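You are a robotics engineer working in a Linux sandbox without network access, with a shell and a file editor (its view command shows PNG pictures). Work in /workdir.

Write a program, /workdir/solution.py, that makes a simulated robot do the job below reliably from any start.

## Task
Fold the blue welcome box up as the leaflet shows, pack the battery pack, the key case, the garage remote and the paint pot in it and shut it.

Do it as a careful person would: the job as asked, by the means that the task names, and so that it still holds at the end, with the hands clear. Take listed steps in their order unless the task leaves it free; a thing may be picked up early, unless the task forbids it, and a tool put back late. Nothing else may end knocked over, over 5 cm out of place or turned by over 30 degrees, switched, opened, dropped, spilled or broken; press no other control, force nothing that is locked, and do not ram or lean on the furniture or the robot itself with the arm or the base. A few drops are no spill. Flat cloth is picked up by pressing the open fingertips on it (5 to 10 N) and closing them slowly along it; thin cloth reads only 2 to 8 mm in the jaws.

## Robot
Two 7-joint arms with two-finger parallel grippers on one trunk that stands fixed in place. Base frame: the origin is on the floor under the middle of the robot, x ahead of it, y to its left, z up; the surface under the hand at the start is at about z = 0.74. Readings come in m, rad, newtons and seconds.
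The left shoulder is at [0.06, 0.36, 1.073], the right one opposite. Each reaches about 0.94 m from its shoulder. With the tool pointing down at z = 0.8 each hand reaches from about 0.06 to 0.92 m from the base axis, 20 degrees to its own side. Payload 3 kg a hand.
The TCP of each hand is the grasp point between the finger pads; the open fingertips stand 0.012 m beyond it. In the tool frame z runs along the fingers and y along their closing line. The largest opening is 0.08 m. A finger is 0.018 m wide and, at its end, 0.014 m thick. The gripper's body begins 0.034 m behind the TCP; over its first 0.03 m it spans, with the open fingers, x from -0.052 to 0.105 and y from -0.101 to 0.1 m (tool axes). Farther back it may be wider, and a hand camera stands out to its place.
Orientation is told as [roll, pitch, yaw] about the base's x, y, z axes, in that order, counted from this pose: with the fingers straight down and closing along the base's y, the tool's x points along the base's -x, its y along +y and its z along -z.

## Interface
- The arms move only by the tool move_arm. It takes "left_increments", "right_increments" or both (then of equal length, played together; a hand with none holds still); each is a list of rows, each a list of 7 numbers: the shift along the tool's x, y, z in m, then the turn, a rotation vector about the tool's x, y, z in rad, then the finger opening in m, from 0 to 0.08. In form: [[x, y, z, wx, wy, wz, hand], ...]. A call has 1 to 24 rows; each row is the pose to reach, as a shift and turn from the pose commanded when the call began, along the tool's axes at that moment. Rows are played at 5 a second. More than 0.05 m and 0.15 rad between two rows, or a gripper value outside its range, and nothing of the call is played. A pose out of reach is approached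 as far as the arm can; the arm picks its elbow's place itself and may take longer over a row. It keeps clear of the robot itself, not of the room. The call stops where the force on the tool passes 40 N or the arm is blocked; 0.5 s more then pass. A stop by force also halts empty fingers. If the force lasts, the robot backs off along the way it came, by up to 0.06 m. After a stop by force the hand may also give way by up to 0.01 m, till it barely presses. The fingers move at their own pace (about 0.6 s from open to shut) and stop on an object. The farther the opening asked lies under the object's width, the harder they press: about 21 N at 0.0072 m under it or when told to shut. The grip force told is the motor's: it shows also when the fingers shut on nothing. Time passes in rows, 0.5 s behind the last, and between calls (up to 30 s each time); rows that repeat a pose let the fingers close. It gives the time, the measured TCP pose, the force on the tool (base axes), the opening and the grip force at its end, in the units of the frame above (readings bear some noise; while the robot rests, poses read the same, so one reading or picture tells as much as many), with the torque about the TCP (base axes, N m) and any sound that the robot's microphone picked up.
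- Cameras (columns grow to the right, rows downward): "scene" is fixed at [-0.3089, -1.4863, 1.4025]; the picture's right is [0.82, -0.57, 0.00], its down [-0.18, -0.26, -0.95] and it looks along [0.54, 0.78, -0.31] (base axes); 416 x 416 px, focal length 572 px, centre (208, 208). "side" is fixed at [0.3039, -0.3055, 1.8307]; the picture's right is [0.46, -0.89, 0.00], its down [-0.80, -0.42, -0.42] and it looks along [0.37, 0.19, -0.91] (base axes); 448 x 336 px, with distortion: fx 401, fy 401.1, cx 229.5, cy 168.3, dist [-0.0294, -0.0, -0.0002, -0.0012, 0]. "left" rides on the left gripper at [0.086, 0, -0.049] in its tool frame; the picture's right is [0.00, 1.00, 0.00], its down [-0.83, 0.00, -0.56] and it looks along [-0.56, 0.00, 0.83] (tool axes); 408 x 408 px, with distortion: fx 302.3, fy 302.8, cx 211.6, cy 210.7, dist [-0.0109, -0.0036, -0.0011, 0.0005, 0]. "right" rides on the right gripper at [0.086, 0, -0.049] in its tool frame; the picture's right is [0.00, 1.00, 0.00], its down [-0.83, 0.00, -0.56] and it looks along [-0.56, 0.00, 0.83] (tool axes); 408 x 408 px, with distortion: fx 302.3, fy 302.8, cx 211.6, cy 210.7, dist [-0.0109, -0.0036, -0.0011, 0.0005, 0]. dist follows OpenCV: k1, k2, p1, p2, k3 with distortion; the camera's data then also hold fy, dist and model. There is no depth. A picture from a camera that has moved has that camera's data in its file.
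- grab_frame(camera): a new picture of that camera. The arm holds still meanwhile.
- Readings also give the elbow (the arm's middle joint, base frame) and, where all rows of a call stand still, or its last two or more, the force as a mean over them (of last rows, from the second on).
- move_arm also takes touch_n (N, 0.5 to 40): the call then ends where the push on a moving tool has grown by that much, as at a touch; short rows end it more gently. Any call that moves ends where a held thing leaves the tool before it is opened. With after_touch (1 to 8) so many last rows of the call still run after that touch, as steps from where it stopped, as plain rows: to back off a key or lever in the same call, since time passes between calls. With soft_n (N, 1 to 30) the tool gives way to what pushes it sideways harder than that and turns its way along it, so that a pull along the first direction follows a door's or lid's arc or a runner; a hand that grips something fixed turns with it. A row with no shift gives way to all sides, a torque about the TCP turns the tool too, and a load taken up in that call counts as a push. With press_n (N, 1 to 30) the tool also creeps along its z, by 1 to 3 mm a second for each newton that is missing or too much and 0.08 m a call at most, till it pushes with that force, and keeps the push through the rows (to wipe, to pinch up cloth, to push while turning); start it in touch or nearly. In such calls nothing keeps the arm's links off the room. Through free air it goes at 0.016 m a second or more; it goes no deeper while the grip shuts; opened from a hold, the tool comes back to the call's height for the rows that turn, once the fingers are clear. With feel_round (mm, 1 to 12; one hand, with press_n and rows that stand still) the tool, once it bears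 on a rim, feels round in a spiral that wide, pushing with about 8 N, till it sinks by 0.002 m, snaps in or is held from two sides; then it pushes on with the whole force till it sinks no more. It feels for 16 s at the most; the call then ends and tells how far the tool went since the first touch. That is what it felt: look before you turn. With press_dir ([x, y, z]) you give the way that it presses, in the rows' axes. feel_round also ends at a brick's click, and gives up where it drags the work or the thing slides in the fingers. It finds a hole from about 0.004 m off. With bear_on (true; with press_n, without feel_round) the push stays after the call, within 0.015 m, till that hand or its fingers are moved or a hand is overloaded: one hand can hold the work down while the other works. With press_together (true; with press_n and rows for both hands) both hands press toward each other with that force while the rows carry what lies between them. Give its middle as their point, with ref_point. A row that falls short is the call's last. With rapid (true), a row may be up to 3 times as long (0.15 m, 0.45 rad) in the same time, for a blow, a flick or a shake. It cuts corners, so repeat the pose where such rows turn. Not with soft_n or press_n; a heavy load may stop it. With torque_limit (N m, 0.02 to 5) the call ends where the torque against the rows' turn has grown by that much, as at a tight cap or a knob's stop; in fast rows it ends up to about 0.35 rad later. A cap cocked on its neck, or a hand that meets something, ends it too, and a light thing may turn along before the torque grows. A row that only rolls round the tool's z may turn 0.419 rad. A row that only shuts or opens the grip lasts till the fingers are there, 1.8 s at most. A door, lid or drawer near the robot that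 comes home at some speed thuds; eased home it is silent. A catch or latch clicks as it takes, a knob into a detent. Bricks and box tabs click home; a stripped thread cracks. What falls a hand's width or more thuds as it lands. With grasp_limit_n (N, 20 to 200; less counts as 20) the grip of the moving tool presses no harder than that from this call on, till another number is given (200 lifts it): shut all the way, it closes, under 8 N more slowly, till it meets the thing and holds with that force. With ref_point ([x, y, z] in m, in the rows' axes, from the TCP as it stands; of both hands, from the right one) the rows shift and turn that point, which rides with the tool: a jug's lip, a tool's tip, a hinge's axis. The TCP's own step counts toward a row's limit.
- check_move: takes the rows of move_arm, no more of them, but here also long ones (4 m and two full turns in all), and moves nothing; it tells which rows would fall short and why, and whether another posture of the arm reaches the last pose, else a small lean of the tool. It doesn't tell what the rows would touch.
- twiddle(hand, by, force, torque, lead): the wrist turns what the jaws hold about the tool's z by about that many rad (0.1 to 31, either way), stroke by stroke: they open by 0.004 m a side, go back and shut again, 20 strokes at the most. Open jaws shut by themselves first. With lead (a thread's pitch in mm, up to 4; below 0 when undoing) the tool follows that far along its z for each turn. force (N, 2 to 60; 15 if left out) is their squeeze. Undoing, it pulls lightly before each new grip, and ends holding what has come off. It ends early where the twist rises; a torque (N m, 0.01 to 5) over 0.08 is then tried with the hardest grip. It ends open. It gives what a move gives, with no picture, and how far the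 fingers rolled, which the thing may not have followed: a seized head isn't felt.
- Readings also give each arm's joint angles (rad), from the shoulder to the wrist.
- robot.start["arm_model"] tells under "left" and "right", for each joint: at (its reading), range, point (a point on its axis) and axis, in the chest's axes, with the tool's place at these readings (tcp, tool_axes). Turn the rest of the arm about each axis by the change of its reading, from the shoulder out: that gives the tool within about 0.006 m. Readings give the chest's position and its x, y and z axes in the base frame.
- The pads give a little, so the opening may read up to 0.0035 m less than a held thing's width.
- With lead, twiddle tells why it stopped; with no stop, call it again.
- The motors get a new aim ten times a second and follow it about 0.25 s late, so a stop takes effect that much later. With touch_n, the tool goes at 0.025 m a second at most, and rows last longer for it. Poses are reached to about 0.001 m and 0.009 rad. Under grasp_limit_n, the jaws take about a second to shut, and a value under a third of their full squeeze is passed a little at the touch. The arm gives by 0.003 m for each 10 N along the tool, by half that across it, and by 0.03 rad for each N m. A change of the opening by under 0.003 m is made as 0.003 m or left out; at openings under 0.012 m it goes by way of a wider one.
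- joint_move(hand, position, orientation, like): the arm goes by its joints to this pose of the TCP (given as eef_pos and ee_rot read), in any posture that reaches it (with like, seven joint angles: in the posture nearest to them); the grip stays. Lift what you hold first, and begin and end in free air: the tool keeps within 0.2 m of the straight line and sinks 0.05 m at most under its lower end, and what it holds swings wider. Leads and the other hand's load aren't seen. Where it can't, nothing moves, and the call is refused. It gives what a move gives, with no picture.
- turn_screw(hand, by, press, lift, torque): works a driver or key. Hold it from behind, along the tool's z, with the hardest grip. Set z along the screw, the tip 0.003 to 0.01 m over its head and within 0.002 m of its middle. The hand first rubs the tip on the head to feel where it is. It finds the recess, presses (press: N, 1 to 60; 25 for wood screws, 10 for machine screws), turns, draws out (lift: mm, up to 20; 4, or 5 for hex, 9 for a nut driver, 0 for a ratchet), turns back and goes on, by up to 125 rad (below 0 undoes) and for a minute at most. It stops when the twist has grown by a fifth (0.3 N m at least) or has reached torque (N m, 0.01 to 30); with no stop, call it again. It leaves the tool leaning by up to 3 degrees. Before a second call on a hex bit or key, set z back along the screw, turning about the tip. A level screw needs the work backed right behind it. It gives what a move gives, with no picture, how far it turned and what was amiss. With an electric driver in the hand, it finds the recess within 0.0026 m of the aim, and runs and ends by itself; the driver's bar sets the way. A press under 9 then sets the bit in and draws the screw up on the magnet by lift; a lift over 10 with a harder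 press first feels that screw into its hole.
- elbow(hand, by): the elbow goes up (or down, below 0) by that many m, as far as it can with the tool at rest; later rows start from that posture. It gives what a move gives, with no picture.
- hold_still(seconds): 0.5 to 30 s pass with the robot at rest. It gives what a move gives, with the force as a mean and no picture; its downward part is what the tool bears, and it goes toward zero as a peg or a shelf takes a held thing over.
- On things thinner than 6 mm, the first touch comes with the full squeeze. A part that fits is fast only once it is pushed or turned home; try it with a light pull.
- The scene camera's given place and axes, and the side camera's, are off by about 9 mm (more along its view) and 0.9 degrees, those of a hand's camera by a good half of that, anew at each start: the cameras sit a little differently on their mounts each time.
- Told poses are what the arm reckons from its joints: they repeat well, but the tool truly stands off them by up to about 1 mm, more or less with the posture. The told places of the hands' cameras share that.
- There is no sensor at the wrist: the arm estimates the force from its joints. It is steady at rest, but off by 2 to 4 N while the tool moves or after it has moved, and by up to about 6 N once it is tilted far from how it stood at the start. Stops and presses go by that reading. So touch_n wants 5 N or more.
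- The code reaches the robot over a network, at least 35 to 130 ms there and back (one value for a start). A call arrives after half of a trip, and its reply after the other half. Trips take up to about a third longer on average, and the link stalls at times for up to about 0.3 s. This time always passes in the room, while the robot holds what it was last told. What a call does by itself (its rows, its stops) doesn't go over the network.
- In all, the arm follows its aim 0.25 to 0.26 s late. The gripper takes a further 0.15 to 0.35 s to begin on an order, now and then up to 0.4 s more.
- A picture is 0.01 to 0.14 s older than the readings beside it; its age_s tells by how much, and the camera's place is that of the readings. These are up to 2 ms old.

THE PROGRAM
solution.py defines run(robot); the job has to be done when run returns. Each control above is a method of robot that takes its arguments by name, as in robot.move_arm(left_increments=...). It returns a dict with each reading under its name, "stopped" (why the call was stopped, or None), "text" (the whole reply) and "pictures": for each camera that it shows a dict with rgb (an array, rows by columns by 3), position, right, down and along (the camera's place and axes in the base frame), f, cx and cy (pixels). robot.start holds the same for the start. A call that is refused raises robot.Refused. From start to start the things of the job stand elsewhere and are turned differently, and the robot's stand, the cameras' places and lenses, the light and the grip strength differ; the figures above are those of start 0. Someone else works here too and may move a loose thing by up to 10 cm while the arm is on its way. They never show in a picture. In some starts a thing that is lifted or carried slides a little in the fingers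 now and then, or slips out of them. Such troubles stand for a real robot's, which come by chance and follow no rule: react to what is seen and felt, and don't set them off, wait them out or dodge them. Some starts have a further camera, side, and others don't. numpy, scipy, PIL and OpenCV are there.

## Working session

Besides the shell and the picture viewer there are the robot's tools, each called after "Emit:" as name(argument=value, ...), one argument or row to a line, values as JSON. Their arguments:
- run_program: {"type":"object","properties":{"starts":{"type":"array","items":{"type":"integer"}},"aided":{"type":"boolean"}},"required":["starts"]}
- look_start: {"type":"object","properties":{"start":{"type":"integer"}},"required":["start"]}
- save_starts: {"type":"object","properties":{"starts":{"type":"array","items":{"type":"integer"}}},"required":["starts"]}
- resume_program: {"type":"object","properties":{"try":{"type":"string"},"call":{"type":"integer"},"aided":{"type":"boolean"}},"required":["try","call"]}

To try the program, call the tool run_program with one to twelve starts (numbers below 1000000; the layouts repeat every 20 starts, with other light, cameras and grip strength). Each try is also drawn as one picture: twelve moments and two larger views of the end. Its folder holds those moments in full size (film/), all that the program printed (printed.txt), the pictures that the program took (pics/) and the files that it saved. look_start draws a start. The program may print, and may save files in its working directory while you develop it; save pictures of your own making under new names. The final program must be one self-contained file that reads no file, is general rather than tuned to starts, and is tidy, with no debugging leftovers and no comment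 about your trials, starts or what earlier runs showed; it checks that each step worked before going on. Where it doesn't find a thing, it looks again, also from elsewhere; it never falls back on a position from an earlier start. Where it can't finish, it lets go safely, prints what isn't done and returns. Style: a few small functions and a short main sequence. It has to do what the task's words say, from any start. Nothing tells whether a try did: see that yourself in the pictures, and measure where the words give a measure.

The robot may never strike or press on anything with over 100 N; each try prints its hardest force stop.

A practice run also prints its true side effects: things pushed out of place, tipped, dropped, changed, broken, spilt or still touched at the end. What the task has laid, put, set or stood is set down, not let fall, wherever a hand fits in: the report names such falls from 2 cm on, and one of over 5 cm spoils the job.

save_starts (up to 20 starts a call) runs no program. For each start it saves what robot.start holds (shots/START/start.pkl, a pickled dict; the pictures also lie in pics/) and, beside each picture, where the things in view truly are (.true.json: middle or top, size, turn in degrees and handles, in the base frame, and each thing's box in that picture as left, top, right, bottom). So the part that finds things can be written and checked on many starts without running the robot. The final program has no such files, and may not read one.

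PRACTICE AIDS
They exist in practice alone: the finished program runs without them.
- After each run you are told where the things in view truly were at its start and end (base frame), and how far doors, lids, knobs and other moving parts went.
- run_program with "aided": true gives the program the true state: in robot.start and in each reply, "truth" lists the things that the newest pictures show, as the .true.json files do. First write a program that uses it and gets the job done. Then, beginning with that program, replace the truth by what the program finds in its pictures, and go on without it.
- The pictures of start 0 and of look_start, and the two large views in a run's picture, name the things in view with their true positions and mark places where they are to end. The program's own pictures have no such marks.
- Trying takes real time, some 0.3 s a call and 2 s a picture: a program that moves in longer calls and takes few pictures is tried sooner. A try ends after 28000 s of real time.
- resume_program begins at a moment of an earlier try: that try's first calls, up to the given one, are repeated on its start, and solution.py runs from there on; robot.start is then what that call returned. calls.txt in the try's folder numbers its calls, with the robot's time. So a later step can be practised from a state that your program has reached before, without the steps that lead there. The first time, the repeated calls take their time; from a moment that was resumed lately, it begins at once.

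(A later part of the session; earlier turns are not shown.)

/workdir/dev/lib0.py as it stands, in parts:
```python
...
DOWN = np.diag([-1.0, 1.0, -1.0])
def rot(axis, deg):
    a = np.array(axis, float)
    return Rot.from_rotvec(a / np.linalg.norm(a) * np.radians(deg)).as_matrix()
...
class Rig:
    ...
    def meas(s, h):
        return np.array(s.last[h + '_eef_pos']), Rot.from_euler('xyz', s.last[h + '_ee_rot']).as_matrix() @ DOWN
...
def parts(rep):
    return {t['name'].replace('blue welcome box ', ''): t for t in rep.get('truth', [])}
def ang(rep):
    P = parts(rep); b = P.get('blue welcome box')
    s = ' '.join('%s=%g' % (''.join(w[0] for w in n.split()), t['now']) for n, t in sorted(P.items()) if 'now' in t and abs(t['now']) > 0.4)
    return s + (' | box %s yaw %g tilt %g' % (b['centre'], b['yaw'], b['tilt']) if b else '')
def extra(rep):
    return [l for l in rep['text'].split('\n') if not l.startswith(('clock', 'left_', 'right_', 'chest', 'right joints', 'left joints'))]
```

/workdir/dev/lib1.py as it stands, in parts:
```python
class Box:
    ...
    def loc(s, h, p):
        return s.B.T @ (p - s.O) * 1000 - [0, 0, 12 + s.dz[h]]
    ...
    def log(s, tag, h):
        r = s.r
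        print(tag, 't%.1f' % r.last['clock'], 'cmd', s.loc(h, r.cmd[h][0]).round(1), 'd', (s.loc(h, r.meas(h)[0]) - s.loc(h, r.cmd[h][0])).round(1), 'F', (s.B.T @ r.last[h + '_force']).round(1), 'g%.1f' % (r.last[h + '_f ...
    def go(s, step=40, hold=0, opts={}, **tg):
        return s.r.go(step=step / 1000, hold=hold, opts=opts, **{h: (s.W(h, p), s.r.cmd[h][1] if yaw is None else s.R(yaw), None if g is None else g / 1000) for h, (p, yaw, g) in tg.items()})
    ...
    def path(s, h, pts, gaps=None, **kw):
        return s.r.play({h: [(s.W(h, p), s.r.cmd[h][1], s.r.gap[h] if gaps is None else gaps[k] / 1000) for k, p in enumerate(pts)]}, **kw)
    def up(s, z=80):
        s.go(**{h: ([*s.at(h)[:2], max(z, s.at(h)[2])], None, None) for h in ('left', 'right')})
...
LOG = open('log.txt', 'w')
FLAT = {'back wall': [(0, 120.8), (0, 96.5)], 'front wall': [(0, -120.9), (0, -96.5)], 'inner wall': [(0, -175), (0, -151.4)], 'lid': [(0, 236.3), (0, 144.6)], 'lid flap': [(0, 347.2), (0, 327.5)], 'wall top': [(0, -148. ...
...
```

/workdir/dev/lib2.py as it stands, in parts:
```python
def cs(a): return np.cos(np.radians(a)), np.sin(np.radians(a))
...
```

```bash
cd /workdir && ls runs/008_start8 runs/008_start8/pics runs/008_start8/film && cut -c1-230 runs/008_start8/log.txt | tail -60
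```

```text
runs/008_start8:
calls.txt
film
film.png
log.txt
pics
printed.txt
solution.py

runs/008_start8/film:
00_0s.png
01_11s.png
02_31s.png
03_43s.png
04_54s.png
05_73s.png
06_86s.png
07_104s.png
08_117s.png
09_129s.png
10_154s.png
11_156s.png

runs/008_start8/pics:
000_left.json
000_left.png
000_right.json
000_right.png
000_scene.json
000_scene.png
000_side.json
000_side.png
002_right.json
002_right.png
034_left.json
034_left.png
051_left.json
051_left.png
063_right.json
063_right.png
077_right.json
077_right.png
089_left.json
089_left.png
096_scene.json
096_scene.png
098_right.json
098_right.png
112_right.json
112_right.png
116_right.json
116_right.png
122_right.json
122_right.png
127_scene.json
127_scene.png
press dz -0.1 t5.7 cmd [-68.   70.   -4.9] d [-0.3 -0.1  7.9] F [-3.7  7.2 20.3] g79.9  | box [0.51, -0.053, 0.741] yaw 5 tilt 0
press dz -0.6 t7.8 cmd [-116.  -120.     0.6] d [-0.8  0.4  2.4] F [-5.   0.4  7.9] g0.0  | box [0.511, -0.053, 0.741] yaw 5 tilt 0
edge t11.3 cmd [-112.  -159.9    0.8] d [-0.8 -2.2  0.2] F [-2.1 -6.   1.4] g0.0  | box [0.511, -0.054, 0.741] yaw 5 tilt 0
arc 90 t15.4 cmd [-112.  -102.7   59.9] d [-0.7  0.2  1.6] F [-1.9 -2.   3.4] g0.0 lfe=90.2 | box [0.511, -0.054, 0.741] yaw 5 tilt 0
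arc 170 t19.4 cmd [-112.   -37.    13.6] d [0.2 0.1 0.4] F [-1.4 -0.4  0.4] g0.0 lfe=169.6 | box [0.511, -0.054, 0.741] yaw 5 tilt 0
free t21.4 cmd [-112.   -78.5   81.8] d [-1.1 -0.5  0.3] F [-0.4 -1.2  0. ] g0.0 lfe=90.8 | box [0.511, -0.054, 0.741] yaw 5 tilt 0
press dz -0.1 t26.8 cmd [68. 70. -5.] d [ 0.1 -0.5  8. ] F [-3.6  5.7 19.2] g79.9  | box [0.511, -0.054, 0.741] yaw 5 tilt 0
press dz -0.6 t28.9 cmd [ 116. -140.   -0.] d [-0.1 -0.3  3. ] F [-4.9 -0.6  6.3] g0.0  | box [0.511, -0.054, 0.741] yaw 5 tilt 0
edge t32.3 cmd [ 112.  -159.9    0.8] d [-0.5 -2.5  0.2] F [-0.6 -5.   1.3] g0.0  | box [0.511, -0.054, 0.741] yaw 5 tilt 0
arc 90 t36.5 cmd [ 112.  -102.7   59.9] d [-0.2  0.2  1.4] F [-2.4 -2.7  4.3] g0.0 rfe=89.9 | box [0.511, -0.054, 0.741] yaw 5 tilt 0
arc 170 t41.4 cmd [112.  -37.   13.6] d [-0.5 -0.1  0.5] F [-2.2 -0.1  3.1] g0.0 rfe=169.1 | box [0.511, -0.054, 0.741] yaw 5 tilt 0
free t43.4 cmd [112.  -78.5  81.8] d [-0.6 -0.5  0.1] F [-1.5  0.4  0.9] g0.0 rfe=93.8 | box [0.511, -0.054, 0.741] yaw 5 tilt 0
press dz -0.9 t48.8 cmd [  33.  -135.    -4.7] d [ 0.4 -0.5  7.7] F [-6.3 -3.9 21.2] g79.9 lfe=90.7 rfe=93.7 wt=0.5 | box [0.512, -0.054, 0.741] yaw 5 tilt 0
press dz 0.3 t50.9 cmd [116.  120.   -0.4] d [-1.  -0.2  3.4] F [-3.7  4.   7.4] g0.0 lfe=90.7 rfe=93.7 wt=0.6 | box [0.512, -0.054, 0.741] yaw 5 tilt 0
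edge t54.5 cmd [132.  153.5   0.8] d [0.3 2.9 0.7] F [0.2 6.5 4. ] g0.0 lfe=90.7 rfe=93.7 wt=0.6 | box [0.512, -0.054, 0.742] yaw 5 tilt 0
arc 90 t58.6 cmd [132.  102.6  53.6] d [ 0.4 -0.3  3.1] F [-0.   1.7  5.5] g0.0 lfe=90.7 rbe=88.9 rfe=93.7 wt=0.6 | box [0.512, -0.054, 0.741] yaw 5 tilt 0
arc 170 t62.2 cmd [132.   43.1  12.5] d [-0.3 -0.3  0.6] F [1.  0.4 0.8] g0.0 lfe=90.7 rbe=169.6 rfe=93.7 wt=0.6 | box [0.512, -0.054, 0.741] yaw 5 tilt 0
free t64.2 cmd [132.   80.7  75.9] d [-1.   0.4  0.3] F [ 0.9  0.1 -0.7] g0.0 lfe=90.7 rbe=89.4 rfe=93.7 wt=0.6 | box [0.512, -0.054, 0.741] yaw 5 tilt 0
press dz -0.9 t69.8 cmd [ -33. -135.   -5.] d [0.1 0.3 8. ] F [-8.8 -2.8 23.3] g79.9 lfe=90.7 rfe=93.7 wt=0.6 | box [0.511, -0.054, 0.742] yaw 5 tilt 0
edge t72.6 cmd [-132.   153.5    0.8] d [-0.8  2.5  0. ] F [-1.   9.1  2.4] g0.0 lfe=90.7 rfe=93.7 wt=0.7 | box [0.511, -0.054, 0.742] yaw 5 tilt 0
arc 90 t76.7 cmd [-132.   102.6   53.6] d [-0.8 -0.4  2.7] F [-3.1  1.4  7.9] g0.0 lbe=89.1 lfe=90.7 rfe=93.7 wt=0.7 | box [0.511, -0.054, 0.741] yaw 5 tilt 0
arc 170 t80.7 cmd [-132.    43.1   12.5] d [-0.7  0.4  0.3] F [ 0.6 -0.9  0.6] g0.0 lbe=169.8 lfe=90.7 rfe=93.7 wt=0.7 | box [0.511, -0.054, 0.742] yaw 5 tilt 0
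free t82.7 cmd [-132.    80.7   75.9] d [-0.8  0.7 -0.5] F [ 0.1 -0.1 -0.7] g0.0 lbe=91.1 lfe=90.7 rfe=93.7 wt=0.7 | box [0.511, -0.054, 0.742] yaw 5 tilt 0
press dz 0.1 t87.7 cmd [22.  48.  -4.8] d [ 0.2 -0.2  7.8] F [-5.5  5.4 18.5] g79.9 lbe=91 lfe=90.7 rbe=89.2 rfe=93.7 wt=0.7 | box [0.512, -0.054, 0.741] yaw 5 tilt 0
side 30 t90.6 cmd [-77.8 -93.2  49. ] d [-2.6  0.1 -1.3] F [-7.9 -1.2  0. ] g79.9 lbe=91 lfe=95.7 ls=14.9 rbe=89.2 rfe=93.6 wt=0.7 | box [0.516, -0.055, 0.741] yaw 6 tilt 0
side 60 t92.2 cmd [-50.5 -93.2  55.8] d [-1.3  0.5  3.1] F [-7.8 -1.9  8.9] g79.9 lbe=91 lfe=95.7 ls=44.7 rbe=89.2 rfe=93.6 wt=0.7 | box [0.516, -0.055, 0.741] yaw 7 tilt 0
side 91 t94.0 cmd [-22.7 -93.2  47.5] d [2.2 1.  6.4] F [ 0.1  1.  13.2] g79.7 lbe=90.9 lfe=95.1 ls=77.1 rbe=89.2 rfe=93.6 wt=0.7 | box [0.516, -0.055, 0.741] yaw 7 tilt 0
pressed t96.5 cmd [-22.7 -93.2  44.5] d [3.7 0.9 8.5] F [ 2.9  1.3 17.6] g79.2 lbe=90.9 lfe=95.2 ls=79.3 rbe=89.2 rfe=93.6 wt=0.7 | box [0.516, -0.055, 0.741] yaw 7 tilt 0
free t98.5 cmd [-69.5 -93.2  83.2] d [-0.7 -0.1 -0.8] F [-1.4 -0.2  0.8] g79.9 lbe=90.9 lfe=90.7 ls=41.8 rbe=89.2 rfe=93.6 wt=0.7 | box [0.516, -0.055, 0.741] yaw 7 tilt 0
press dz 0.1 t103.9 cmd [-22.  48.  -5.] d [ 0.2 -0.2  8. ] F [-0.9  4.3 17.5] g79.9 lbe=90.9 lfe=90.7 ls=41.7 rbe=89.2 rfe=93.6 wt=0.7 | box [0.516, -0.056, 0.741] yaw 6 tilt 0
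side 30 t106.8 cmd [ 77.8 -93.2  49. ] d [ 3.1 -0.6  2.9] F [5.6 0.  3.5] g79.9 lbe=90.9 lfe=90.7 ls=41.7 rbe=89.2 rfe=93.2 rs=26.1 wt=0.7 | box [0.515, -0.057, 0.741] yaw 6 tilt 0
side 60 t108.3 cmd [ 50.5 -93.2  55.8] d [ 1.9 -0.7  2.6] F [ 3.5 -0.1  6.9] g79.9 lbe=90.9 lfe=90.7 ls=41.7 rbe=89.2 rfe=92.7 rs=55.3 wt=0.7 | box [0.515, -0.057, 0.741] yaw 6 tilt 0
side 91 t110.1 cmd [ 22.7 -93.2  47.5] d [ 1.  -0.4  2.2] F [1.1 0.2 3.6] g79.9 lbe=90.9 lfe=90.7 ls=41.7 rbe=89.2 rfe=94 rs=85.6 wt=0.7 | box [0.515, -0.057, 0.741] yaw 6 tilt 0
pressed t110.9 cmd [ 22.7 -93.2  44.5] d [0.2 0.3 4.1] F [-3.1  0.6  8.5] g79.7 lbe=90.9 lfe=90.7 ls=41.7 rbe=89.2 rfe=95 rs=86.7 wt=0.7 | box [0.515, -0.057, 0.741] yaw 6 tilt 0
b off t112.0 cmd [ 22.7 -93.2  44.5] d [0.4 0.2 4.1] F [-3.6  0.1  9.1] g79.4 lbe=90.9 lfe=90.7 ls=41.7 rbe=89.2 rfe=94.8 rs=86.7 wt=0.7 | box [0.515, -0.057, 0.741] yaw 6 tilt 0
on ear t114.2 cmd [-41.4  93.1  62.5] d [ 0.3 -1.   2.9] F [ 0.9 -0.3  6.5] g79.9 lbe=91.7 lfe=90.7 ls=42.2 rbe=89.2 rfe=94.8 rs=86.9 wt=0.7 | box [0.515, -0.057, 0.741] yaw 6 tilt 0
pedal 71 t115.7 cmd [-16.7  93.1  54.8] d [ 0.  -0.9  2.8] F [ 1.  -1.1  6.9] g79.9 lbe=92 lfe=90.7 ls=65.1 rbe=89.2 rfe=94.8 rs=87 wt=0.7 | box [0.515, -0.057, 0.741] yaw 6 tilt 0
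pedal 90 t117.1 cmd [-0.  93.1 45. ] d [ 0.4 -0.7  3.5] F [ 2.3 -0.6  7.2] g79.7 lbe=92 lfe=90.7 ls=84.2 rbe=89.2 rfe=94.8 rs=87 wt=0.7 | box [0.515, -0.057, 0.741] yaw 6 tilt 0
held t118.0 cmd [-0.  93.1 37.5] d [ 1.9 -1.6  8.4] F [ 2.8  0.7 18.1] g78.0 lbe=93.4 lfe=90.7 ls=87.4 rbe=90 rfe=94.8 rs=87.4 wt=0.7 | box [0.515, -0.057, 0.741] yaw 6 tilt 0
f off t118.8 cmd [-0.  93.1 37.5] d [ 2.4 -1.8  8.6] F [ 3.  -0.9 17.2] g78.5 lbe=93.7 lfe=90.7 ls=87.9 rbe=90.2 rfe=93.6 rs=86.4 wt=0.7 | box [0.515, -0.057, 0.741] yaw 6 tilt 0
edge t124.8 cmd [  -0.  -209.8    0.8] d [-0.6 -3.7  0.1] F [ -0.9 -11.1   1. ] g0.0 lbe=94.5 lfe=90.7 ls=88.1 rbe=90.8 rfe=93.6 rs=86.3 wt=0.7 | box [0.514, -0.057, 0.741] yaw 6 tilt 0
arc 90 t128.9 cmd [   0.  -166.1   46.4] d [-0.2 -0.3 -0.3] F [-1.5 -2.2  0.5] g0.0 lbe=133.7 lfe=90.5 ls=91.5 rbe=126.4 rfe=93.4 rs=89 | box [0.512, -0.027, 0.741] yaw 6 tilt 0
arc 100 t129.9 cmd [   0.  -158.3   46. ] d [-0.4 -0.1  0.1] F [-1.5 -1.4  0.7] g0.0 lbe=133.8 lfe=90.5 ls=91.5 rbe=126.4 rfe=93.4 rs=89 | box [0.512, -0.027, 0.741] yaw 6 tilt 0
free t131.2 cmd [  -0.  -157.2   71.9] d [-0.8 -0.1 -0.7] F [-0.9 -1.5 -0.1] g0.0 lbe=133.8 lfe=90.5 ls=91.7 rbe=126.4 rfe=93.4 rs=89 | box [0.512, -0.027, 0.741] yaw 6 tilt 0
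behind t133.6 cmd [   0.  -223.3   21.2] d [-0.8 -0.7 -0.2] F [-0.8  0.5  1.1] g31.9 lbe=134 lfe=90.5 ls=91.5 rbe=126.6 rfe=93.4 rs=89 | box [0.512, -0.027, 0.741] yaw 6 tilt 0
raise 0.22 t135.3 cmd [   0.  -188.3   51.4] d [-0.9 -0.5 -0.1] F [-0.9 -1.2  0.9] g31.9 lbe=134 lfe=90.5 ls=91.5 rbe=126.6 rfe=93.4 rs=89 | box [0.512, -0.027, 0.741] yaw 6 tilt 0
raise 0.48 t137.1 cmd [   0.  -153.4   69.7] d [-0.8 -0.3 -0.7] F [-1.  -0.8  0. ] g31.9 lbe=134 lfe=90.5 ls=91.4 rbe=126.6 rfe=93.4 rs=88.9 | box [0.512, -0.027, 0.741] yaw 6 tilt 0
raise 0.74 t138.8 cmd [  -0.  -119.    69.8] d [-0.4 -0.1  0. ] F [-2.2 -1.5 -0.7] g31.9 lbe=134 lfe=90.5 ls=91.4 rbe=126.6 rfe=93.4 rs=88.9 | box [0.512, -0.027, 0.741] yaw 6 tilt 0
raise 1.00 t140.6 cmd [ -0.  -91.1  54.2] d [-0.3 -0.1 -0.7] F [-2.2 -1.5  0.4] g31.9 lbe=134 lfe=90.5 ls=91.4 rbe=126.6 rfe=93.4 rs=88.9 | box [0.512, -0.027, 0.741] yaw 6 tilt 0
down t141.8 cmd [ -0. -93.  40.] d [0.  0.  0.2] F [-2.  -2.   0.7] g31.9 lbe=134 lfe=90.5 ls=91.4 rbe=126.6 rfe=93.4 rs=88.9 | box [0.512, -0.027, 0.741] yaw 6 tilt 0
down t142.9 cmd [ -0. -93.  30.] d [-0.6 -0.   0.2] F [-0.7 -1.8  2.1] g31.9 lbe=134 lfe=90.5 ls=91.3 rbe=126.6 rfe=93.4 rs=88.9 | box [0.512, -0.027, 0.741] yaw 6 tilt 0
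down t143.9 cmd [ -0. -93.  24.] d [-0.5 -0.3 -0.4] F [-0.4 -0.7  2.5] g31.9 lbe=134 lfe=90.5 ls=91.3 rbe=126.6 rfe=93.4 rs=88.9 | box [0.512, -0.027, 0.741] yaw 6 tilt 0
pinch t145.7 cmd [ -0. -93.  24.] d [-0.6 -0.2 -0.3] F [-0.5 -0.8  2.5] g22.1 lbe=134 lfe=90.5 ls=91.3 rbe=126.6 rfe=93.4 rs=88.9 | box [0.512, -0.027, 0.741] yaw 6 tilt 0
pinch t147.5 cmd [ -0. -93.  24.] d [-0.7 -0.2 -0.3] F [-0.4 -0.7  2.5] g13.9 lbe=134 lfe=90.5 ls=91.3 rbe=126.6 rfe=93.4 rs=88.9 | box [0.512, -0.027, 0.741] yaw 6 tilt 0
pinch t149.2 cmd [ -0. -93.  24.] d [-0.8 -0.2 -0.2] F [-0.4 -0.7  2.5] g10.1 lbe=134.1 lfe=90.5 ls=91.3 rbe=126.7 rfe=93.4 rs=88.9 | box [0.512, -0.027, 0.741] yaw 6 tilt 0
pinch t151.8 cmd [ -0. -93.  24.] d [-0.5 -0.3  0. ] F [-0.7 -0.6  1.9] g6.0 lbe=134.1 lfe=90.5 ls=91.3 rbe=126.7 rfe=93.4 rs=88.8 | box [0.512, -0.027, 0.741] yaw 6 tilt 0
open t153.6 cmd [ -0. -93.  24.] d [-0.6 -0.3  0.1] F [-0.7 -0.6  1.9] g25.0 lbe=134.1 lfe=90.5 ls=91.3 rbe=126.7 rfe=93.4 rs=88.8 | box [0.512, -0.027, 0.741] yaw 6 tilt 0
off t154.6 cmd [ -0. -93.  80.] d [-0.9 -0.7 -0.9] F [-0.9 -1.  -1.4] g25.0 lbe=134.1 lfe=90.5 ls=91.2 rbe=126.7 rfe=93.4 rs=88.8 | box [0.512, -0.027, 0.741] yaw 6 tilt 0
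off t155.5 cmd [-0.  93.1 80. ] d [-0.7  0.1 -0.2] F [ 0.6 -0.7 -0.7] g79.9 lbe=91.6 lfe=90.5 ls=53 rbe=89.7 rfe=93.4 rs=50.8 | box [0.512, -0.027, 0.741] yaw 6 tilt 0
```

View /workdir/start0/pics/000_side.png

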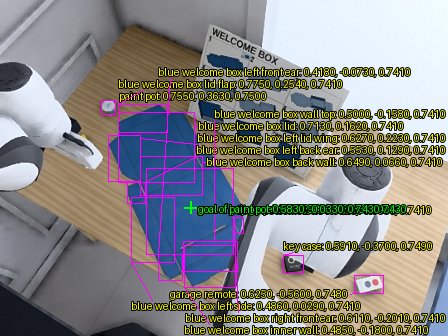

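View /workdir/runs/008_start8/film.png

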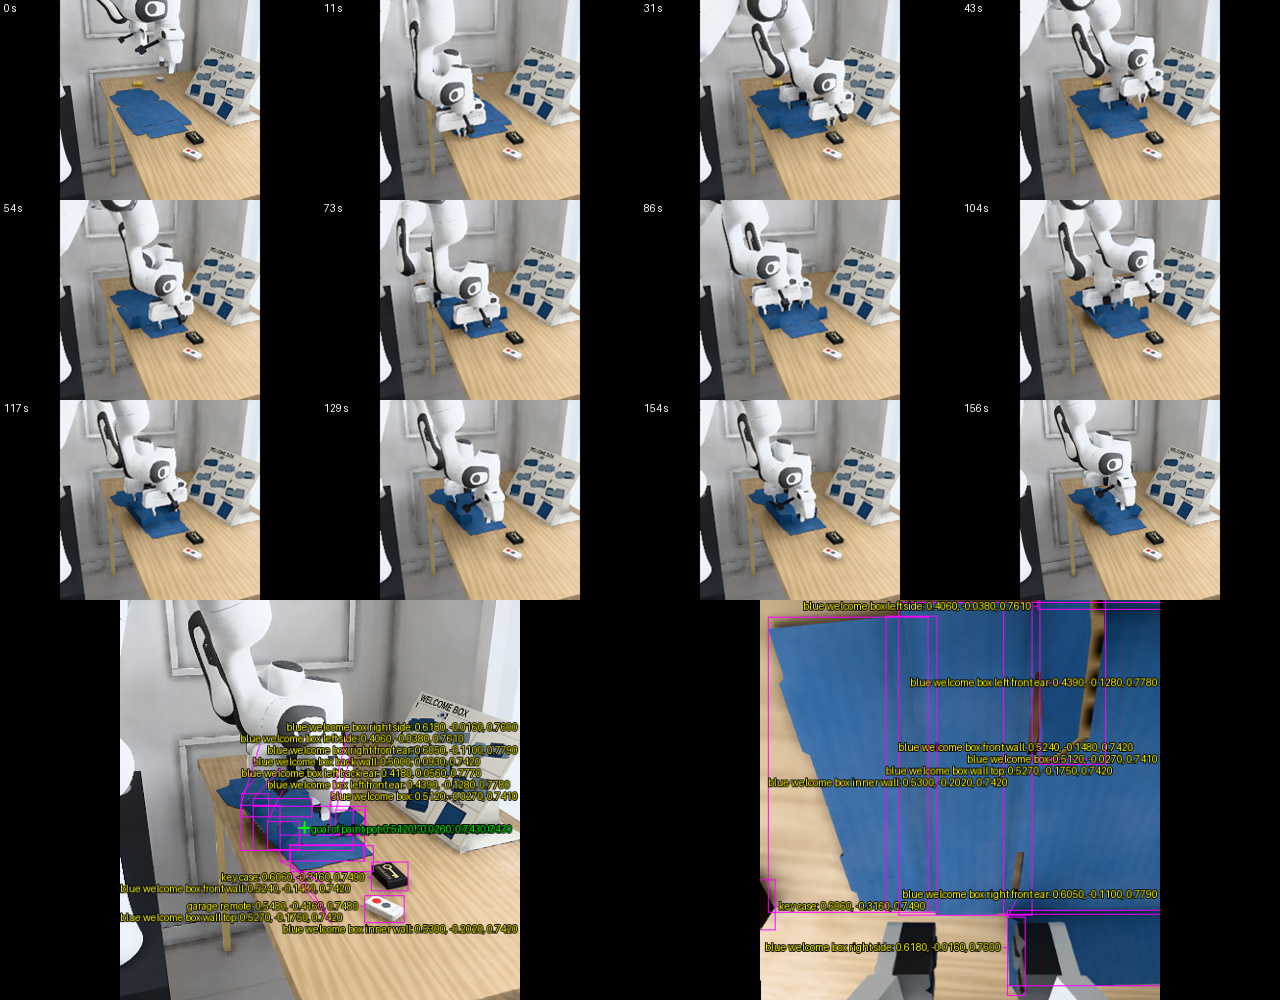

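```bash
cd /workdir && sed -n 55,100p runs/008_start8/calls.txt | cut -c1-120; ls tmp; cat dev/sheet.py
```

```text
55 92.2 s move_arm
56 94.0 s move_arm
57 96.5 s move_arm
58 98.5 s move_arm
59 99.6 s move_arm
60 101.3 s move_arm
61 101.4 s grab_frame
62 102.3 s move_arm
63 103.9 s move_arm
64 104.8 s move_arm
65 106.8 s move_arm
66 108.3 s move_arm
67 110.1 s move_arm
68 110.9 s move_arm
69 112.0 s move_arm
70 113.0 s move_arm
71 113.0 s grab_frame
72 114.2 s move_arm
73 115.7 s move_arm
74 117.1 s move_arm
75 118.0 s move_arm
76 118.8 s move_arm
77 118.8 s grab_frame
78 122.0 s move_arm
79 122.1 s grab_frame
80 123.0 s move_arm
81 124.8 s move_arm
82 128.9 s move_arm
83 129.9 s move_arm
84 131.2 s move_arm
85 132.6 s move_arm
86 133.6 s move_arm
87 135.3 s move_arm
88 137.1 s move_arm
89 138.8 s move_arm
90 140.6 s move_arm
91 140.6 s grab_frame
92 141.8 s move_arm
93 142.9 s move_arm
94 143.9 s move_arm
95 143.9 s grab_frame
96 145.7 s move_arm
97 147.5 s move_arm
98 149.2 s move_arm
99 151.8 s move_arm
100 151.8 s grab_frame
a.png
all_left.png
all_right.png
all_scene.png
all_side.png
b.png
t.py
import sys
from PIL import Image, ImageDraw
out,cols,scale=sys.argv[1],int(sys.argv[2]),float(sys.argv[3]); fs=sys.argv[4:]
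ims=[Image.open(f).convert('RGB') for f in fs]
ims=[i.resize((int(i.width*scale),int(i.height*scale)),Image.LANCZOS) for i in ims]
w=max(i.width for i in ims);h=max(i.height for i in ims)
S=Image.new('RGB',(w*cols,h*((len(ims)+cols-1)//cols)))
for k,i in enumerate(ims):
    ImageDraw.Draw(i).text((3,3),'/'.join(fs[k].split('/')[-3::2]),fill=(255,0,0)); S.paste(i,(w*(k%cols),h*(k//cols)))
S.save(out)
```

```bash
cd /workdir && cat > dev/lib3.py <<'EOF'
PARENT = {'inner wall': 'wall top', 'wall top': 'front wall', 'lid': 'back wall', 'lid flap': 'lid', 'left lid wing': 'lid', 'right lid wing': 'lid', 'left back ear': 'left side', 'left front ear': 'left side', 'right back ear': 'right side', 'right front ear': 'right side'}
def true_pose(rep):
    P = parts(rep); A, Bq = [], []
    def flat(n): return n is None or (n in P and abs(P[n]['now']) < 2 and flat(PARENT.get(n)))
    for n, t in P.items():
        if n in FLAT and flat(PARENT.get(n)):
            A.append(FLAT[n][1]); Bq.append(t['pivot'][:2])
            if flat(n): A.append(FLAT[n][0]); Bq.append(t['centre'][:2])
    if 'blue welcome box' in P: A.append((0, 0)); Bq.append(P['blue welcome box']['centre'][:2])
    if len(A) < 3: return (*P['blue welcome box']['centre'][:2], P['blue welcome box']['yaw'])
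    A = np.array(A) @ [1, 1j] / 1000; Bq = np.array(Bq) @ [1, 1j]
    w = np.sum((Bq - Bq.mean()) * np.conj(A - A.mean())); w /= abs(w); o = Bq.mean() - w * A.mean()
    return o.real, o.imag, np.degrees(np.angle(w))
def relocate(b, rep):
    x, y, yaw = true_pose(rep); b.O = np.array([x, y, 0.74]); b.B = rot(Z, yaw)
    print('pose %.4f %.4f %.2f' % (x, y, yaw), file=LOG, flush=True)
def e(a): c, sn = cs(a); return np.array([0, -c, sn])
def chain(al, be, ga, r=47.9, off=0):
    psi = al + be + ga
    return np.array([0, -96.5, 1.5]) + 48 * e(al) + 6.9 * e(al + be) + r * e(psi) + off * e(psi - 90)
EOF
cat > dev/e8.py <<'EOF'
def run(robot):
    r = Rig(robot); b = Box(r, 0, 0, 0); b.dz = {'left': 0.1, 'right': -0.7}
    r.cmd['left'] = (r.cmd['left'][0] - rot(Z, 5.1) @ np.array([2.4, -1.8, 8.6]) / 1000, rot(Z, 5.1 - 90) @ DOWN); r.gap = {'left': .08, 'right': .08}
    relocate(b, robot.grab_frame(camera='right'))
    b.go(right=((0, -93.2, 70), 90, 80)); b.go(step=5, right=((0, -93.2, 42), 90, 80)); b.log('f on both', 'right')
    b.go(left=((0, 93.1, 70), -90, 80)); b.log('b off', 'left')
    b.go(left=((0, 76, 60), -90, 80)); b.go(step=20, left=((0, 76, 12), -90, 80)); b.log('b', 'left')
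    for z in (8, 5, 3, 0, -6):
        b.go(left=((0, 76, z), -90, 80)); b.log('b', 'left')
    b.go(right=((0, -93.2, 70), 90, 80)); b.log('f off', 'left')
    b.go(right=((0, -225, 70), 0, 0))
    relocate(b, robot.grab_frame(camera='right'))
    def P(t, pre=2.5): return chain(t, .7 * t, .6 * t) + [0, pre - 14, -0.7]
    b.go(right=(P(0, -6) + 8 * Z, 0, 0))
    b.path('right', [P(0, -6) + 3 * Z, P(0, -6), P(0, -4), P(0, -1), P(0, 1), P(0)]); b.log('edge', 'right')
    for seg in ((.5, 1.2, 2.5, 4, 6), (8, 10, 12, 15), (18, 21, 24, 27), (30, 33, 36)):
        b.path('right', [P(t) for t in seg]); b.log('curl %g' % seg[-1], 'right')
    b.path('right', [P(t, -(36 - t) / 3) for t in (32, 28, 24, 20, 16, 12)]); b.log('back', 'right')
    g = 32
    def C(al, be, ga):
        psi = al + be + ga
        return (chain(al, be, ga, 47.9, 1.5) - 15 * Z if psi < 90 else chain(al, be, ga, 32.9, 1.5)) - (14 + g / 2) * Y
    b.go(right=(C(10, 7, 6) + [0, -12, 0], 0, 0)); b.go(hold=3, right=(C(10, 7, 6) + [0, -12, 0], 0, g)); b.log('behind', 'right')
    for seg in np.linspace(10, 90, 24).reshape(4, -1):
        b.path('right', [C(t, np.interp(t, [0, 36, 90], [0, 25, 48]), np.interp(t, [0, 36, 90], [0, 22, 42])) for t in seg]); b.log('raise %.0f' % seg[-1], 'right')
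    robot.grab_frame(camera='right')
    for y, z in ((-88, 45), (-90, 35), (-93, 24)):
        b.go(step=4, right=((0, y, z), 0, g)); b.log('down', 'right')
    robot.grab_frame(camera='right')
    for g in (22, 14, 10, 6):
        b.go(hold=3, right=((0, -93, 24), 0, g)); b.log('pinch', 'right')
    robot.grab_frame(camera='right')
    b.go(hold=3, right=((0, -93, 24), 0, 25)); b.log('open', 'right')
    b.go(right=((0, -93, 80), 0, 25)); b.log('off', 'right')
    b.up(); b.log('off', 'left')
    robot.grab_frame(camera='scene')
EOF
cat dev/lib0.py dev/lib1.py dev/lib2.py dev/lib3.py dev/e8.py > solution.py
```

```text
(no output)
```

Emit:
resume_program(
  try="008_start8",
  call=76,
  aided=true,
)

```text
start 8: the program ran to its end; ended at 167 s after 41 calls; force stops 0; side effects: none; picture: runs/009_start8/film.png
truly, at the start (base frame, m): blue welcome box middle [0.51, -0.053, 0.741], turned 5.0 degrees; battery pack middle [0.555, 0.378, 0.748], turned 77.0 degrees; blue welcome box inside top [0.51, -0.052, 0.743], turned 5.0 degrees; key case middle [0.606, -0.316, 0.749], turned -86.0 degrees; garage remote middle [0.548, -0.416, 0.748], turned 29.0 degrees; paint pot middle [0.714, 0.418, 0.75], turned -119.0 degrees; blue welcome box lid middle [0.489, 0.182, 0.741], turned to 0.0 degrees (shut 90.0, open 0.0); blue welcome box right lid wing middle [0.595, 0.195, 0.741], turned to 0.0 degrees (shut 90.0, open 0.0); blue welcome box lid flap middle [0.48, 0.293, 0.741], turned to 0.0 degrees (shut 90.0, open 0.0); blue welcome box left lid wing middle [0.384, 0.176, 0.741], turned to 0.0 degrees (shut 90.0, open 0.0); blue welcome box back wall middle [0.5, 0.067, 0.741], turned to -0.0 degrees (shut 90.0, open 0.0);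 blue welcome box inner wall middle [0.526, -0.228, 0.741], turned to 0.0 degrees (shut 90.0, open 0.0); blue welcome box right back ear middle [0.615, 0.077, 0.741], turned to 0.0 degrees (shut 90.0, open 0.0); blue welcome box wall top middle [0.524, -0.201, 0.741], turned to -0.0 degrees (shut 90.0, open 0.0); blue welcome box front wall middle [0.521, -0.174, 0.741], turned to -0.0 degrees (shut 90.0, open 0.0); blue welcome box left front ear middle [0.406, -0.186, 0.741], turned to -0.0 degrees (shut 90.0, open 0.0)
truly, at the end (base frame, m): blue welcome box middle [0.516, -0.059, 0.741], turned 6.0 degrees; battery pack middle [0.555, 0.378, 0.748], turned 77.0 degrees; blue welcome box inside top [0.516, -0.057, 0.743], turned 6.0 degrees; key case middle [0.606, -0.316, 0.749], turned -86.0 degrees; garage remote middle [0.548, -0.416, 0.748], turned 29.0 degrees; paint pot middle [0.714, 0.418, 0.75], turned -119.0 degrees; blue welcome box front wall middle [0.528, -0.179, 0.742], turned to 0.9 degrees (shut 90.0, open 0.0); blue welcome box left front ear middle [0.442, -0.159, 0.779], turned to 90.4 degrees (shut 90.0, open 0.0); blue welcome box back wall middle [0.504, 0.062, 0.742], turned to 0.1 degrees (shut 90.0, open 0.0); blue welcome box right front ear middle [0.61, -0.141, 0.779], turned to 92.9 degrees (shut 90.0, open 0.0); blue welcome box left back ear middle [0.422, 0.027, 0.777], turned to 88.2 degrees (shut 90.0, open 0.0); blue welcome box right back ear middle [0.593, 0.045, 0.777], turned to 84.4 degrees (shut 90.0, open 0.0); blue welcome box wall top middle [0.531, -0.206, 0.742], turned to 0.6 degrees (shut 90.0, open 0.0); blue welcome box inner wall middle [0.534, -0.233, 0.743], turned to 0.3 degrees (shut 90.0, open 0.0);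 blue welcome box left side middle [0.41, -0.069, 0.76], turned to 51.4 degrees (shut 90.0, open 0.0); blue welcome box right side middle [0.623, -0.048, 0.76], turned to 49.8 degrees (shut 90.0, open 0.0)
truly, parts that move: blue welcome box lid turns from 90 (shut) to 0 (open) degrees: 0 at the start, -0.2 to 0 on the way, -0.2 at the end; blue welcome box right lid wing turns from 90 (shut) to 0 (open) degrees: 0 at the start, 0 to 0 on the way, 0 at the end; blue welcome box lid flap turns from 90 (shut) to 0 (open) degrees: 0 at the start, 0 to 0 on the way, 0 at the end; blue welcome box left lid wing turns from 90 (shut) to 0 (open) degrees: 0 at the start, 0 to 0 on the way, 0 at the end; blue welcome box back wall turns from 90 (shut) to 0 (open) degrees: -0 at the start, -0 to 0.2 on the way, 0.1 at the end; blue welcome box inner wall turns from 90 (shut) to 0 (open) degrees: 0 at the start, 0 to 0.3 on the way, 0.3 at the end; blue welcome box right back ear turns from 90 (shut) to 0 (open) degrees: 0 at the start, 0 to 169.6 on the way, 84.4 at the end; blue welcome box wall top turns from 90 (shut) to 0 (open) degrees: -0 at the start, -0 to 0.7 on the way, 0.6 at the end
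```

```bash
cd /workdir && cut -c1-220 runs/$(ls runs | tail -1)/log.txt
```

```text
pose 0.5148 -0.0572 5.64
f on both t121.4 cmd [  0.  -93.2  42. ] d [0.1 1.3 6.8] F [-5.4 -1.3 14.8] g79.0 lbe=93.9 lfe=90.7 ls=88.7 rbe=90.3 rfe=93.9 rs=86.6 wt=0.7 | box [0.515, -0.057, 0.741] yaw 6 tilt 0
b off t122.1 cmd [-0.  93.1 70. ] d [-0.5  0.5 -0.5] F [ 0.3  1.3 -1. ] g79.9 lbe=91 lfe=90.9 ls=88.7 rbe=88.8 rfe=93.9 rs=86.1 wt=0.7 | box [0.514, -0.057, 0.741] yaw 6 tilt 0
b t124.0 cmd [-0. 76. 12.] d [-0.6  0.2  0.1] F [ 0.5 -0.7  0. ] g79.9 lbe=91 lfe=91.1 ls=89.1 rbe=88.8 rfe=94.1 rs=85.7 wt=0.7 | box [0.515, -0.057, 0.741] yaw 6 tilt 0
b t124.8 cmd [-0. 76.  8.] d [-0.1  0.   0. ] F [-0.3  0.3 -0.4] g79.9 lbe=91 lfe=91.1 ls=89.1 rbe=88.8 rfe=94.2 rs=85.7 wt=0.7 | box [0.515, -0.057, 0.741] yaw 6 tilt 0
b t125.6 cmd [-0. 76.  5.] d [-0.4  0.  -0.1] F [-0.4  0.1  0.7] g79.9 lbe=91 lfe=91.1 ls=89.1 rbe=88.8 rfe=94.2 rs=85.7 wt=0.7 | box [0.515, -0.057, 0.741] yaw 6 tilt 0
b t126.3 cmd [-0. 76.  3.] d [-0.6  0.2  0.4] F [-0.  -0.1  0.9] g79.9 lbe=91 lfe=91.1 ls=89.1 rbe=88.8 rfe=94.2 rs=85.7 wt=0.7 | box [0.515, -0.057, 0.741] yaw 6 tilt 0
b t127.1 cmd [-0. 76.  0.] d [-0.6  0.2  3.3] F [-1.4  1.6  6.8] g79.9 lbe=91 lfe=91.1 ls=89.1 rbe=88.8 rfe=94.2 rs=85.7 wt=0.7 | box [0.515, -0.057, 0.741] yaw 6 tilt 0
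b t127.8 cmd [-0. 76. -6.] d [-0.6  0.2  9.1] F [-5.5  6.  20.8] g79.9 lbe=91 lfe=91.2 ls=88.8 rbe=88.8 rfe=94.2 rs=86 wt=0.7 | box [0.515, -0.057, 0.741] yaw 6 tilt 0
f off t128.6 cmd [-0. 76. -6.] d [-0.3 -0.1  9.2] F [-4.5  5.  20.5] g79.9 lbe=91.1 lfe=90.4 ls=85.8 rbe=84.7 rfe=92.9 rs=49.9 wt=0.7 | box [0.515, -0.057, 0.741] yaw 6 tilt 0
pose 0.5153 -0.0580 5.73
edge t134.5 cmd [   0.  -210.8    0.8] d [0.4 0.2 0.4] F [-0.9 -0.6  1.7] g0.0 lbe=91.1 lfe=90.4 ls=85.9 rbe=84.6 rfe=92.9 rs=49.9 wt=0.7 | box [0.516, -0.058, 0.741] yaw 6 tilt 0
curl 6 t136.1 cmd [  -0.  -209.    18.5] d [-0.3  1.   0.4] F [-0.8  0.3  0.5] g0.0 fw=1 lbe=91 lfe=90.4 ls=85.9 rbe=84.6 rfe=92.9 rs=49.9 wt=0.7 | box [0.516, -0.058, 0.741] yaw 6 tilt 0
curl 15 t137.4 cmd [   0.  -200.1   43.3] d [ 0.   0.4 -0. ] F [-1.9 -0.4 -0.1] g0.0 fw=1 lbe=91 lfe=90.4 ls=85.9 rbe=84.6 rfe=92.9 rs=49.9 wt=0.7 | box [0.516, -0.058, 0.741] yaw 6 tilt 0
curl 27 t138.8 cmd [   0.  -178.    69.9] d [0.4 0.3 0.9] F [-2.5 -1.4 -1. ] g0.0 fw=1 lbe=91 lfe=90.4 ls=85.9 rbe=84.6 rfe=92.9 rs=49.9 wt=0.7 | box [0.516, -0.058, 0.741] yaw 6 tilt 0
curl 36 t139.9 cmd [  -0.  -156.2   82.6] d [-0.3  0.6  0.8] F [-2.2 -1.2  1.3] g0.0 fw=1 lbe=91 lfe=90.4 ls=85.9 rbe=84.6 rfe=92.9 rs=49.9 wt=0.7 | box [0.516, -0.058, 0.741] yaw 6 tilt 0
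back t141.7 cmd [   0.  -214.4   35.4] d [-0.1  0.4  1. ] F [-1.8 -1.9  0.8] g0.0 fw=1 lbe=91 lfe=90.4 ls=85.9 rbe=84.6 rfe=92.9 rs=49.8 wt=0.7 | box [0.516, -0.058, 0.741] yaw 6 tilt 0
behind t144.3 cmd [  -0.  -237.    14.2] d [-0.6  1.   0.6] F [-0.7 -1.5  1.4] g31.9 fw=1 lbe=91 lfe=90.4 ls=85.9 rbe=84.6 rs=49.8 wt=0.7 | box [0.516, -0.058, 0.741] yaw 6 tilt 0
raise 27 t146.1 cmd [   0.  -196.8   55.6] d [0.5 0.3 0.4] F [-0.4 -1.7 -0.1] g31.9 fw=1 lbe=91 lfe=90.4 ls=85.9 rbe=84.6 rfe=92.9 rs=49.8 wt=0.7 | box [0.516, -0.059, 0.741] yaw 6 tilt 0
raise 48 t147.8 cmd [   0.  -152.8   76.2] d [0.1 1.2 0.6] F [-0.1 -1.   0.7] g31.9 fw=1 lbe=91 lfe=90.4 ls=85.9 rbe=84.6 rfe=92.9 rs=49.8 wt=0.6 | box [0.516, -0.059, 0.741] yaw 6 tilt 0
raise 69 t149.6 cmd [   0.  -116.2   74.1] d [0.1 1.1 0.7] F [-0.1 -1.4 -0.6] g31.9 fw=1 lbe=91 lfe=90.4 ls=85.9 rbe=84.6 rfe=92.9 rs=49.8 wt=0.6 | box [0.516, -0.059, 0.741] yaw 6 tilt 0
raise 90 t151.4 cmd [ -0.  -88.5  55.6] d [0.3 0.7 0.8] F [-0.4 -2.   0.9] g31.9 fw=1 lbe=91 lfe=90.4 ls=85.9 rbe=84.6 rfe=92.9 rs=49.8 wt=0.6 | box [0.516, -0.059, 0.741] yaw 6 tilt 0
down t152.6 cmd [  0. -88.  45.] d [-0.   0.8  0.7] F [-2.6 -1.6  2.2] g31.9 fw=1 lbe=91 lfe=90.4 ls=85.9 rbe=84.6 rfe=92.9 rs=49.8 wt=0.6 | box [0.516, -0.059, 0.741] yaw 6 tilt 0
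down t153.7 cmd [ -0. -90.  35.] d [-0.4  0.7  0.4] F [-2.5 -0.1  1.9] g31.9 fw=1 lbe=91 lfe=90.4 ls=85.9 rbe=84.6 rfe=92.9 rs=49.8 wt=0.6 | box [0.516, -0.059, 0.741] yaw 6 tilt 0
down t154.9 cmd [ -0. -93.  24.] d [0.1 0.9 1. ] F [-2.2 -0.6  0.7] g31.9 fw=1 lbe=91 lfe=90.4 ls=85.9 rbe=84.6 rfe=92.9 rs=49.8 wt=0.6 | box [0.516, -0.059, 0.741] yaw 6 tilt 0
pinch t156.7 cmd [ -0. -93.  24.] d [-0.1  0.9  1.3] F [-2.2 -0.6  0.7] g22.1 fw=1 lbe=91 lfe=90.4 ls=85.9 rbe=84.6 rfe=92.9 rs=49.8 wt=0.6 | box [0.516, -0.059, 0.741] yaw 6 tilt 0
pinch t158.4 cmd [ -0. -93.  24.] d [-0.4  1.   0.5] F [-1.8 -0.3  0.8] g13.9 fw=1 lbe=91 lfe=90.4 ls=85.9 rbe=84.6 rfe=92.9 rs=49.8 wt=0.6 | box [0.516, -0.059, 0.741] yaw 6 tilt 0
pinch t160.0 cmd [ -0. -93.  24.] d [0.1 0.7 0.9] F [-2.2 -0.6  0.5] g10.1 fw=1 lbe=91 lfe=90.4 ls=85.9 rbe=84.6 rfe=92.9 rs=49.8 wt=0.6 | box [0.516, -0.059, 0.741] yaw 6 tilt 0
pinch t162.6 cmd [ -0. -93.  24.] d [-0.4  0.9  1.3] F [-2.3 -0.7  0.5] g6.0 fw=1 lbe=91 lfe=90.4 ls=85.9 rbe=84.6 rfe=92.9 rs=49.8 wt=0.6 | box [0.516, -0.059, 0.741] yaw 6 tilt 0
open t164.4 cmd [ -0. -93.  24.] d [-0.2  0.9  1.2] F [-2.6 -0.6  0. ] g25.0 fw=1 lbe=91 lfe=90.4 ls=85.9 rbe=84.6 rfe=92.9 rs=49.8 wt=0.6 | box [0.516, -0.059, 0.741] yaw 6 tilt 0
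off t165.3 cmd [ -0. -93.  80.] d [-0.7  0.3  0.7] F [-1.5 -1.4 -0.1] g25.0 fw=1 lbe=90.9 lfe=90.4 ls=85.9 rbe=84.6 rfe=92.9 rs=49.8 wt=0.6 | box [0.516, -0.059, 0.741] yaw 6 tilt 0
off t166.5 cmd [-0.3 76.8 80. ] d [-0.8  0.3 -0.5] F [ 0.4 -0.9 -1.1] g79.9 fw=0.9 lbe=88.2 lfe=90.4 ls=51.4 rbe=84.4 rfe=92.9 rs=49.8 wt=0.6 | box [0.516, -0.059, 0.741] yaw 6 tilt 0
```

```bash
cd /workdir && python3 - <<'EOF'
s=open('dev/e8.py').read()
s=s.replace("""    b.go(left=((0, 76, 60), -90, 80)); b.go(step=20, left=((0, 76, 12), -90, 80)); b.log('b', 'left')
    for z in (8, 5, 3, 0, -6):
        b.go(left=((0, 76, z), -90, 80)); b.log('b', 'left')
""","""    b.go(hold=3, left=((0, 86, 60), -90, 14)); b.go(step=20, left=((0, 86, 8), -90, 14)); b.go(step=4, left=((0, 86, -7), -90, 14)); b.log('b', 'left')
""")
s=s.replace("[0, pre - 14, -0.7]","[0, pre - 10.1, -0.7]").replace("(14 + g / 2)","(13 + g / 2)")
open('dev/e8.py','w').write(s)
s=open('dev/lib0.py').read()
s=s.replace("""    s = ' '.join('%s=%g' % (''.join(w[0] for w in n.split()), t['now']) for n, t in sorted(P.items()) if 'now' in t and abs(t['now']) > 0.4)
    return s + (' | box %s yaw %g tilt %g' % (b['centre'], b['yaw'], b['tilt']) if b else '')""",
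"""    out = []
    for n, t in sorted(P.items()):
        if 'now' in t and abs(t['now'] - SEEN.get(n, 0)) > 0.7:
            SEEN[n] = t['now']; out.append('%s=%g' % (''.join(w[0] for w in n.split()), t['now']))
    if b and SEEN.get('b') != (b['centre'], b['yaw'], b['tilt']):
        SEEN['b'] = (b['centre'], b['yaw'], b['tilt']); out.append('| box %s %g %g' % SEEN['b'])
    return ' '.join(out)
SEEN = {}""")
open('dev/lib0.py','w').write(s)
s=open('dev/lib1.py').read()
import re
a=s.index("        print(tag, 't%.1f'"); b=s.index("\n",a)
s=s[:a]+"""        f = lambda v, k: ','.join('%.*f' % (k, x) for x in v)
        print(tag, 't%.0f' % r.last['clock'], f(s.loc(h, r.cmd[h][0]), 0), 'd', f(s.loc(h, r.meas(h)[0]) - s.loc(h, r.cmd[h][0]), 1), 'F', f(s.B.T @ r.last[h + '_force'], 0), 'g%.1f' % (r.last[h + '_finger_gap'] * 1000), ang(r.last), *[e for e in extra(r.last) if not e.startswith('stops so')], file=LOG, flush=True)"""+s[b:]
open('dev/lib1.py','w').write(s)
EOF
cat dev/lib0.py dev/lib1.py dev/lib2.py dev/lib3.py dev/e8.py > solution.py
```

```text
(no output)
```

Emit:
resume_program(
  try="008_start8",
  call=76,
  aided=true,
)

```text
start 8: the program ran to its end; ended at 167 s after 37 calls; force stops 0; side effects: none; picture: runs/010_start8/film.png
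truly, at the start (base frame, m): blue welcome box middle [0.51, -0.053, 0.741], turned 5.0 degrees; battery pack middle [0.555, 0.378, 0.748], turned 77.0 degrees; blue welcome box inside top [0.51, -0.052, 0.743], turned 5.0 degrees; key case middle [0.606, -0.316, 0.749], turned -86.0 degrees; garage remote middle [0.548, -0.416, 0.748], turned 29.0 degrees; paint pot middle [0.714, 0.418, 0.75], turned -119.0 degrees; blue welcome box lid middle [0.489, 0.182, 0.741], turned to 0.0 degrees (shut 90.0, open 0.0); blue welcome box right lid wing middle [0.595, 0.195, 0.741], turned to 0.0 degrees (shut 90.0, open 0.0); blue welcome box lid flap middle [0.48, 0.293, 0.741], turned to 0.0 degrees (shut 90.0, open 0.0); blue welcome box left lid wing middle [0.384, 0.176, 0.741], turned to 0.0 degrees (shut 90.0, open 0.0); blue welcome box back wall middle [0.5, 0.067, 0.741], turned to -0.0 degrees (shut 90.0, open 0.0); blue welcome box inner wall middle [0.526, -0.228, 0.741], turned to 0.0 degrees (shut 90.0, open 0.0); blue welcome box right back ear middle [0.615, 0.077, 0.741], turned to 0.0 degrees (shut 90.0, open 0.0); blue welcome box wall top middle [0.524, -0.201, 0.741], turned to -0.0 degrees (shut 90.0, open 0.0); blue welcome box front wall middle [0.521, -0.174, 0.741], turned to -0.0 degrees (shut 90.0, open 0.0); blue welcome box left front ear middle [0.406, -0.186, 0.741], turned to -0.0 degrees (shut 90.0, open 0.0)
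truly, at the end (base frame, m): blue welcome box middle [0.517, -0.058, 0.741], turned 6.0 degrees; battery pack middle [0.555, 0.378, 0.748], turned 77.0 degrees; blue welcome box inside top [0.517, -0.057, 0.743], turned 6.0 degrees; key case middle [0.606, -0.316, 0.749], turned -86.0 degrees; garage remote middle [0.548, -0.416, 0.748], turned 29.0 degrees; paint pot middle [0.714, 0.418, 0.75], turned -119.0 degrees; blue welcome box inner wall middle [0.528, -0.168, 0.798], turned to 56.7 degrees (shut 90.0, open 0.0); blue welcome box wall top middle [0.53, -0.187, 0.781], turned to 39.3 degrees (shut 90.0, open 0.0); blue welcome box front wall middle [0.528, -0.171, 0.76], turned to 48.2 degrees (shut 90.0, open 0.0); blue welcome box back wall middle [0.506, 0.062, 0.742], turned to 0.2 degrees (shut 90.0, open 0.0); blue welcome box right front ear middle [0.609, -0.143, 0.778], turned to 89.4 degrees (shut 90.0, open 0.0); blue welcome box left back ear middle [0.424, 0.026, 0.777], turned to 89.2 degrees (shut 90.0, open 0.0); blue welcome box left front ear middle [0.444, -0.159, 0.778], turned to 89.7 degrees (shut 90.0, open 0.0); blue welcome box right back ear middle [0.592, 0.044, 0.777], turned to 87.4 degrees (shut 90.0, open 0.0); blue welcome box left side middle [0.412, -0.069, 0.761], turned to 52.2 degrees (shut 90.0, open 0.0); blue welcome box right side middle [0.623, -0.048, 0.761], turned to 52.6 degrees (shut 90.0, open 0.0)
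truly, parts that move: blue welcome box lid turns from 90 (shut) to 0 (open) degrees: 0 at the start, -0.3 to 0 on the way, -0.3 at the end; blue welcome box right lid wing turns from 90 (shut) to 0 (open) degrees: 0 at the start, 0 to 0 on the way, 0 at the end; blue welcome box lid flap turns from 90 (shut) to 0 (open) degrees: 0 at the start, 0 to 0 on the way, 0 at the end; blue welcome box left lid wing turns from 90 (shut) to 0 (open) degrees: 0 at the start, 0 to 0 on the way, 0 at the end; blue welcome box back wall turns from 90 (shut) to 0 (open) degrees: -0 at the start, -0 to 0.3 on the way, 0.2 at the end; blue welcome box inner wall turns from 90 (shut) to 0 (open) degrees: 0 at the start, 0 to 111.1 on the way, 56.7 at the end; blue welcome box right back ear turns from 90 (shut) to 0 (open) degrees: 0 at the start, 0 to 90.3 on the way, 87.4 at the end; blue welcome box wall top turns from 90 (shut) to 0 (open) degrees: -0 at the start, -0 to 75.6 on the way, 39.3 at the end
```

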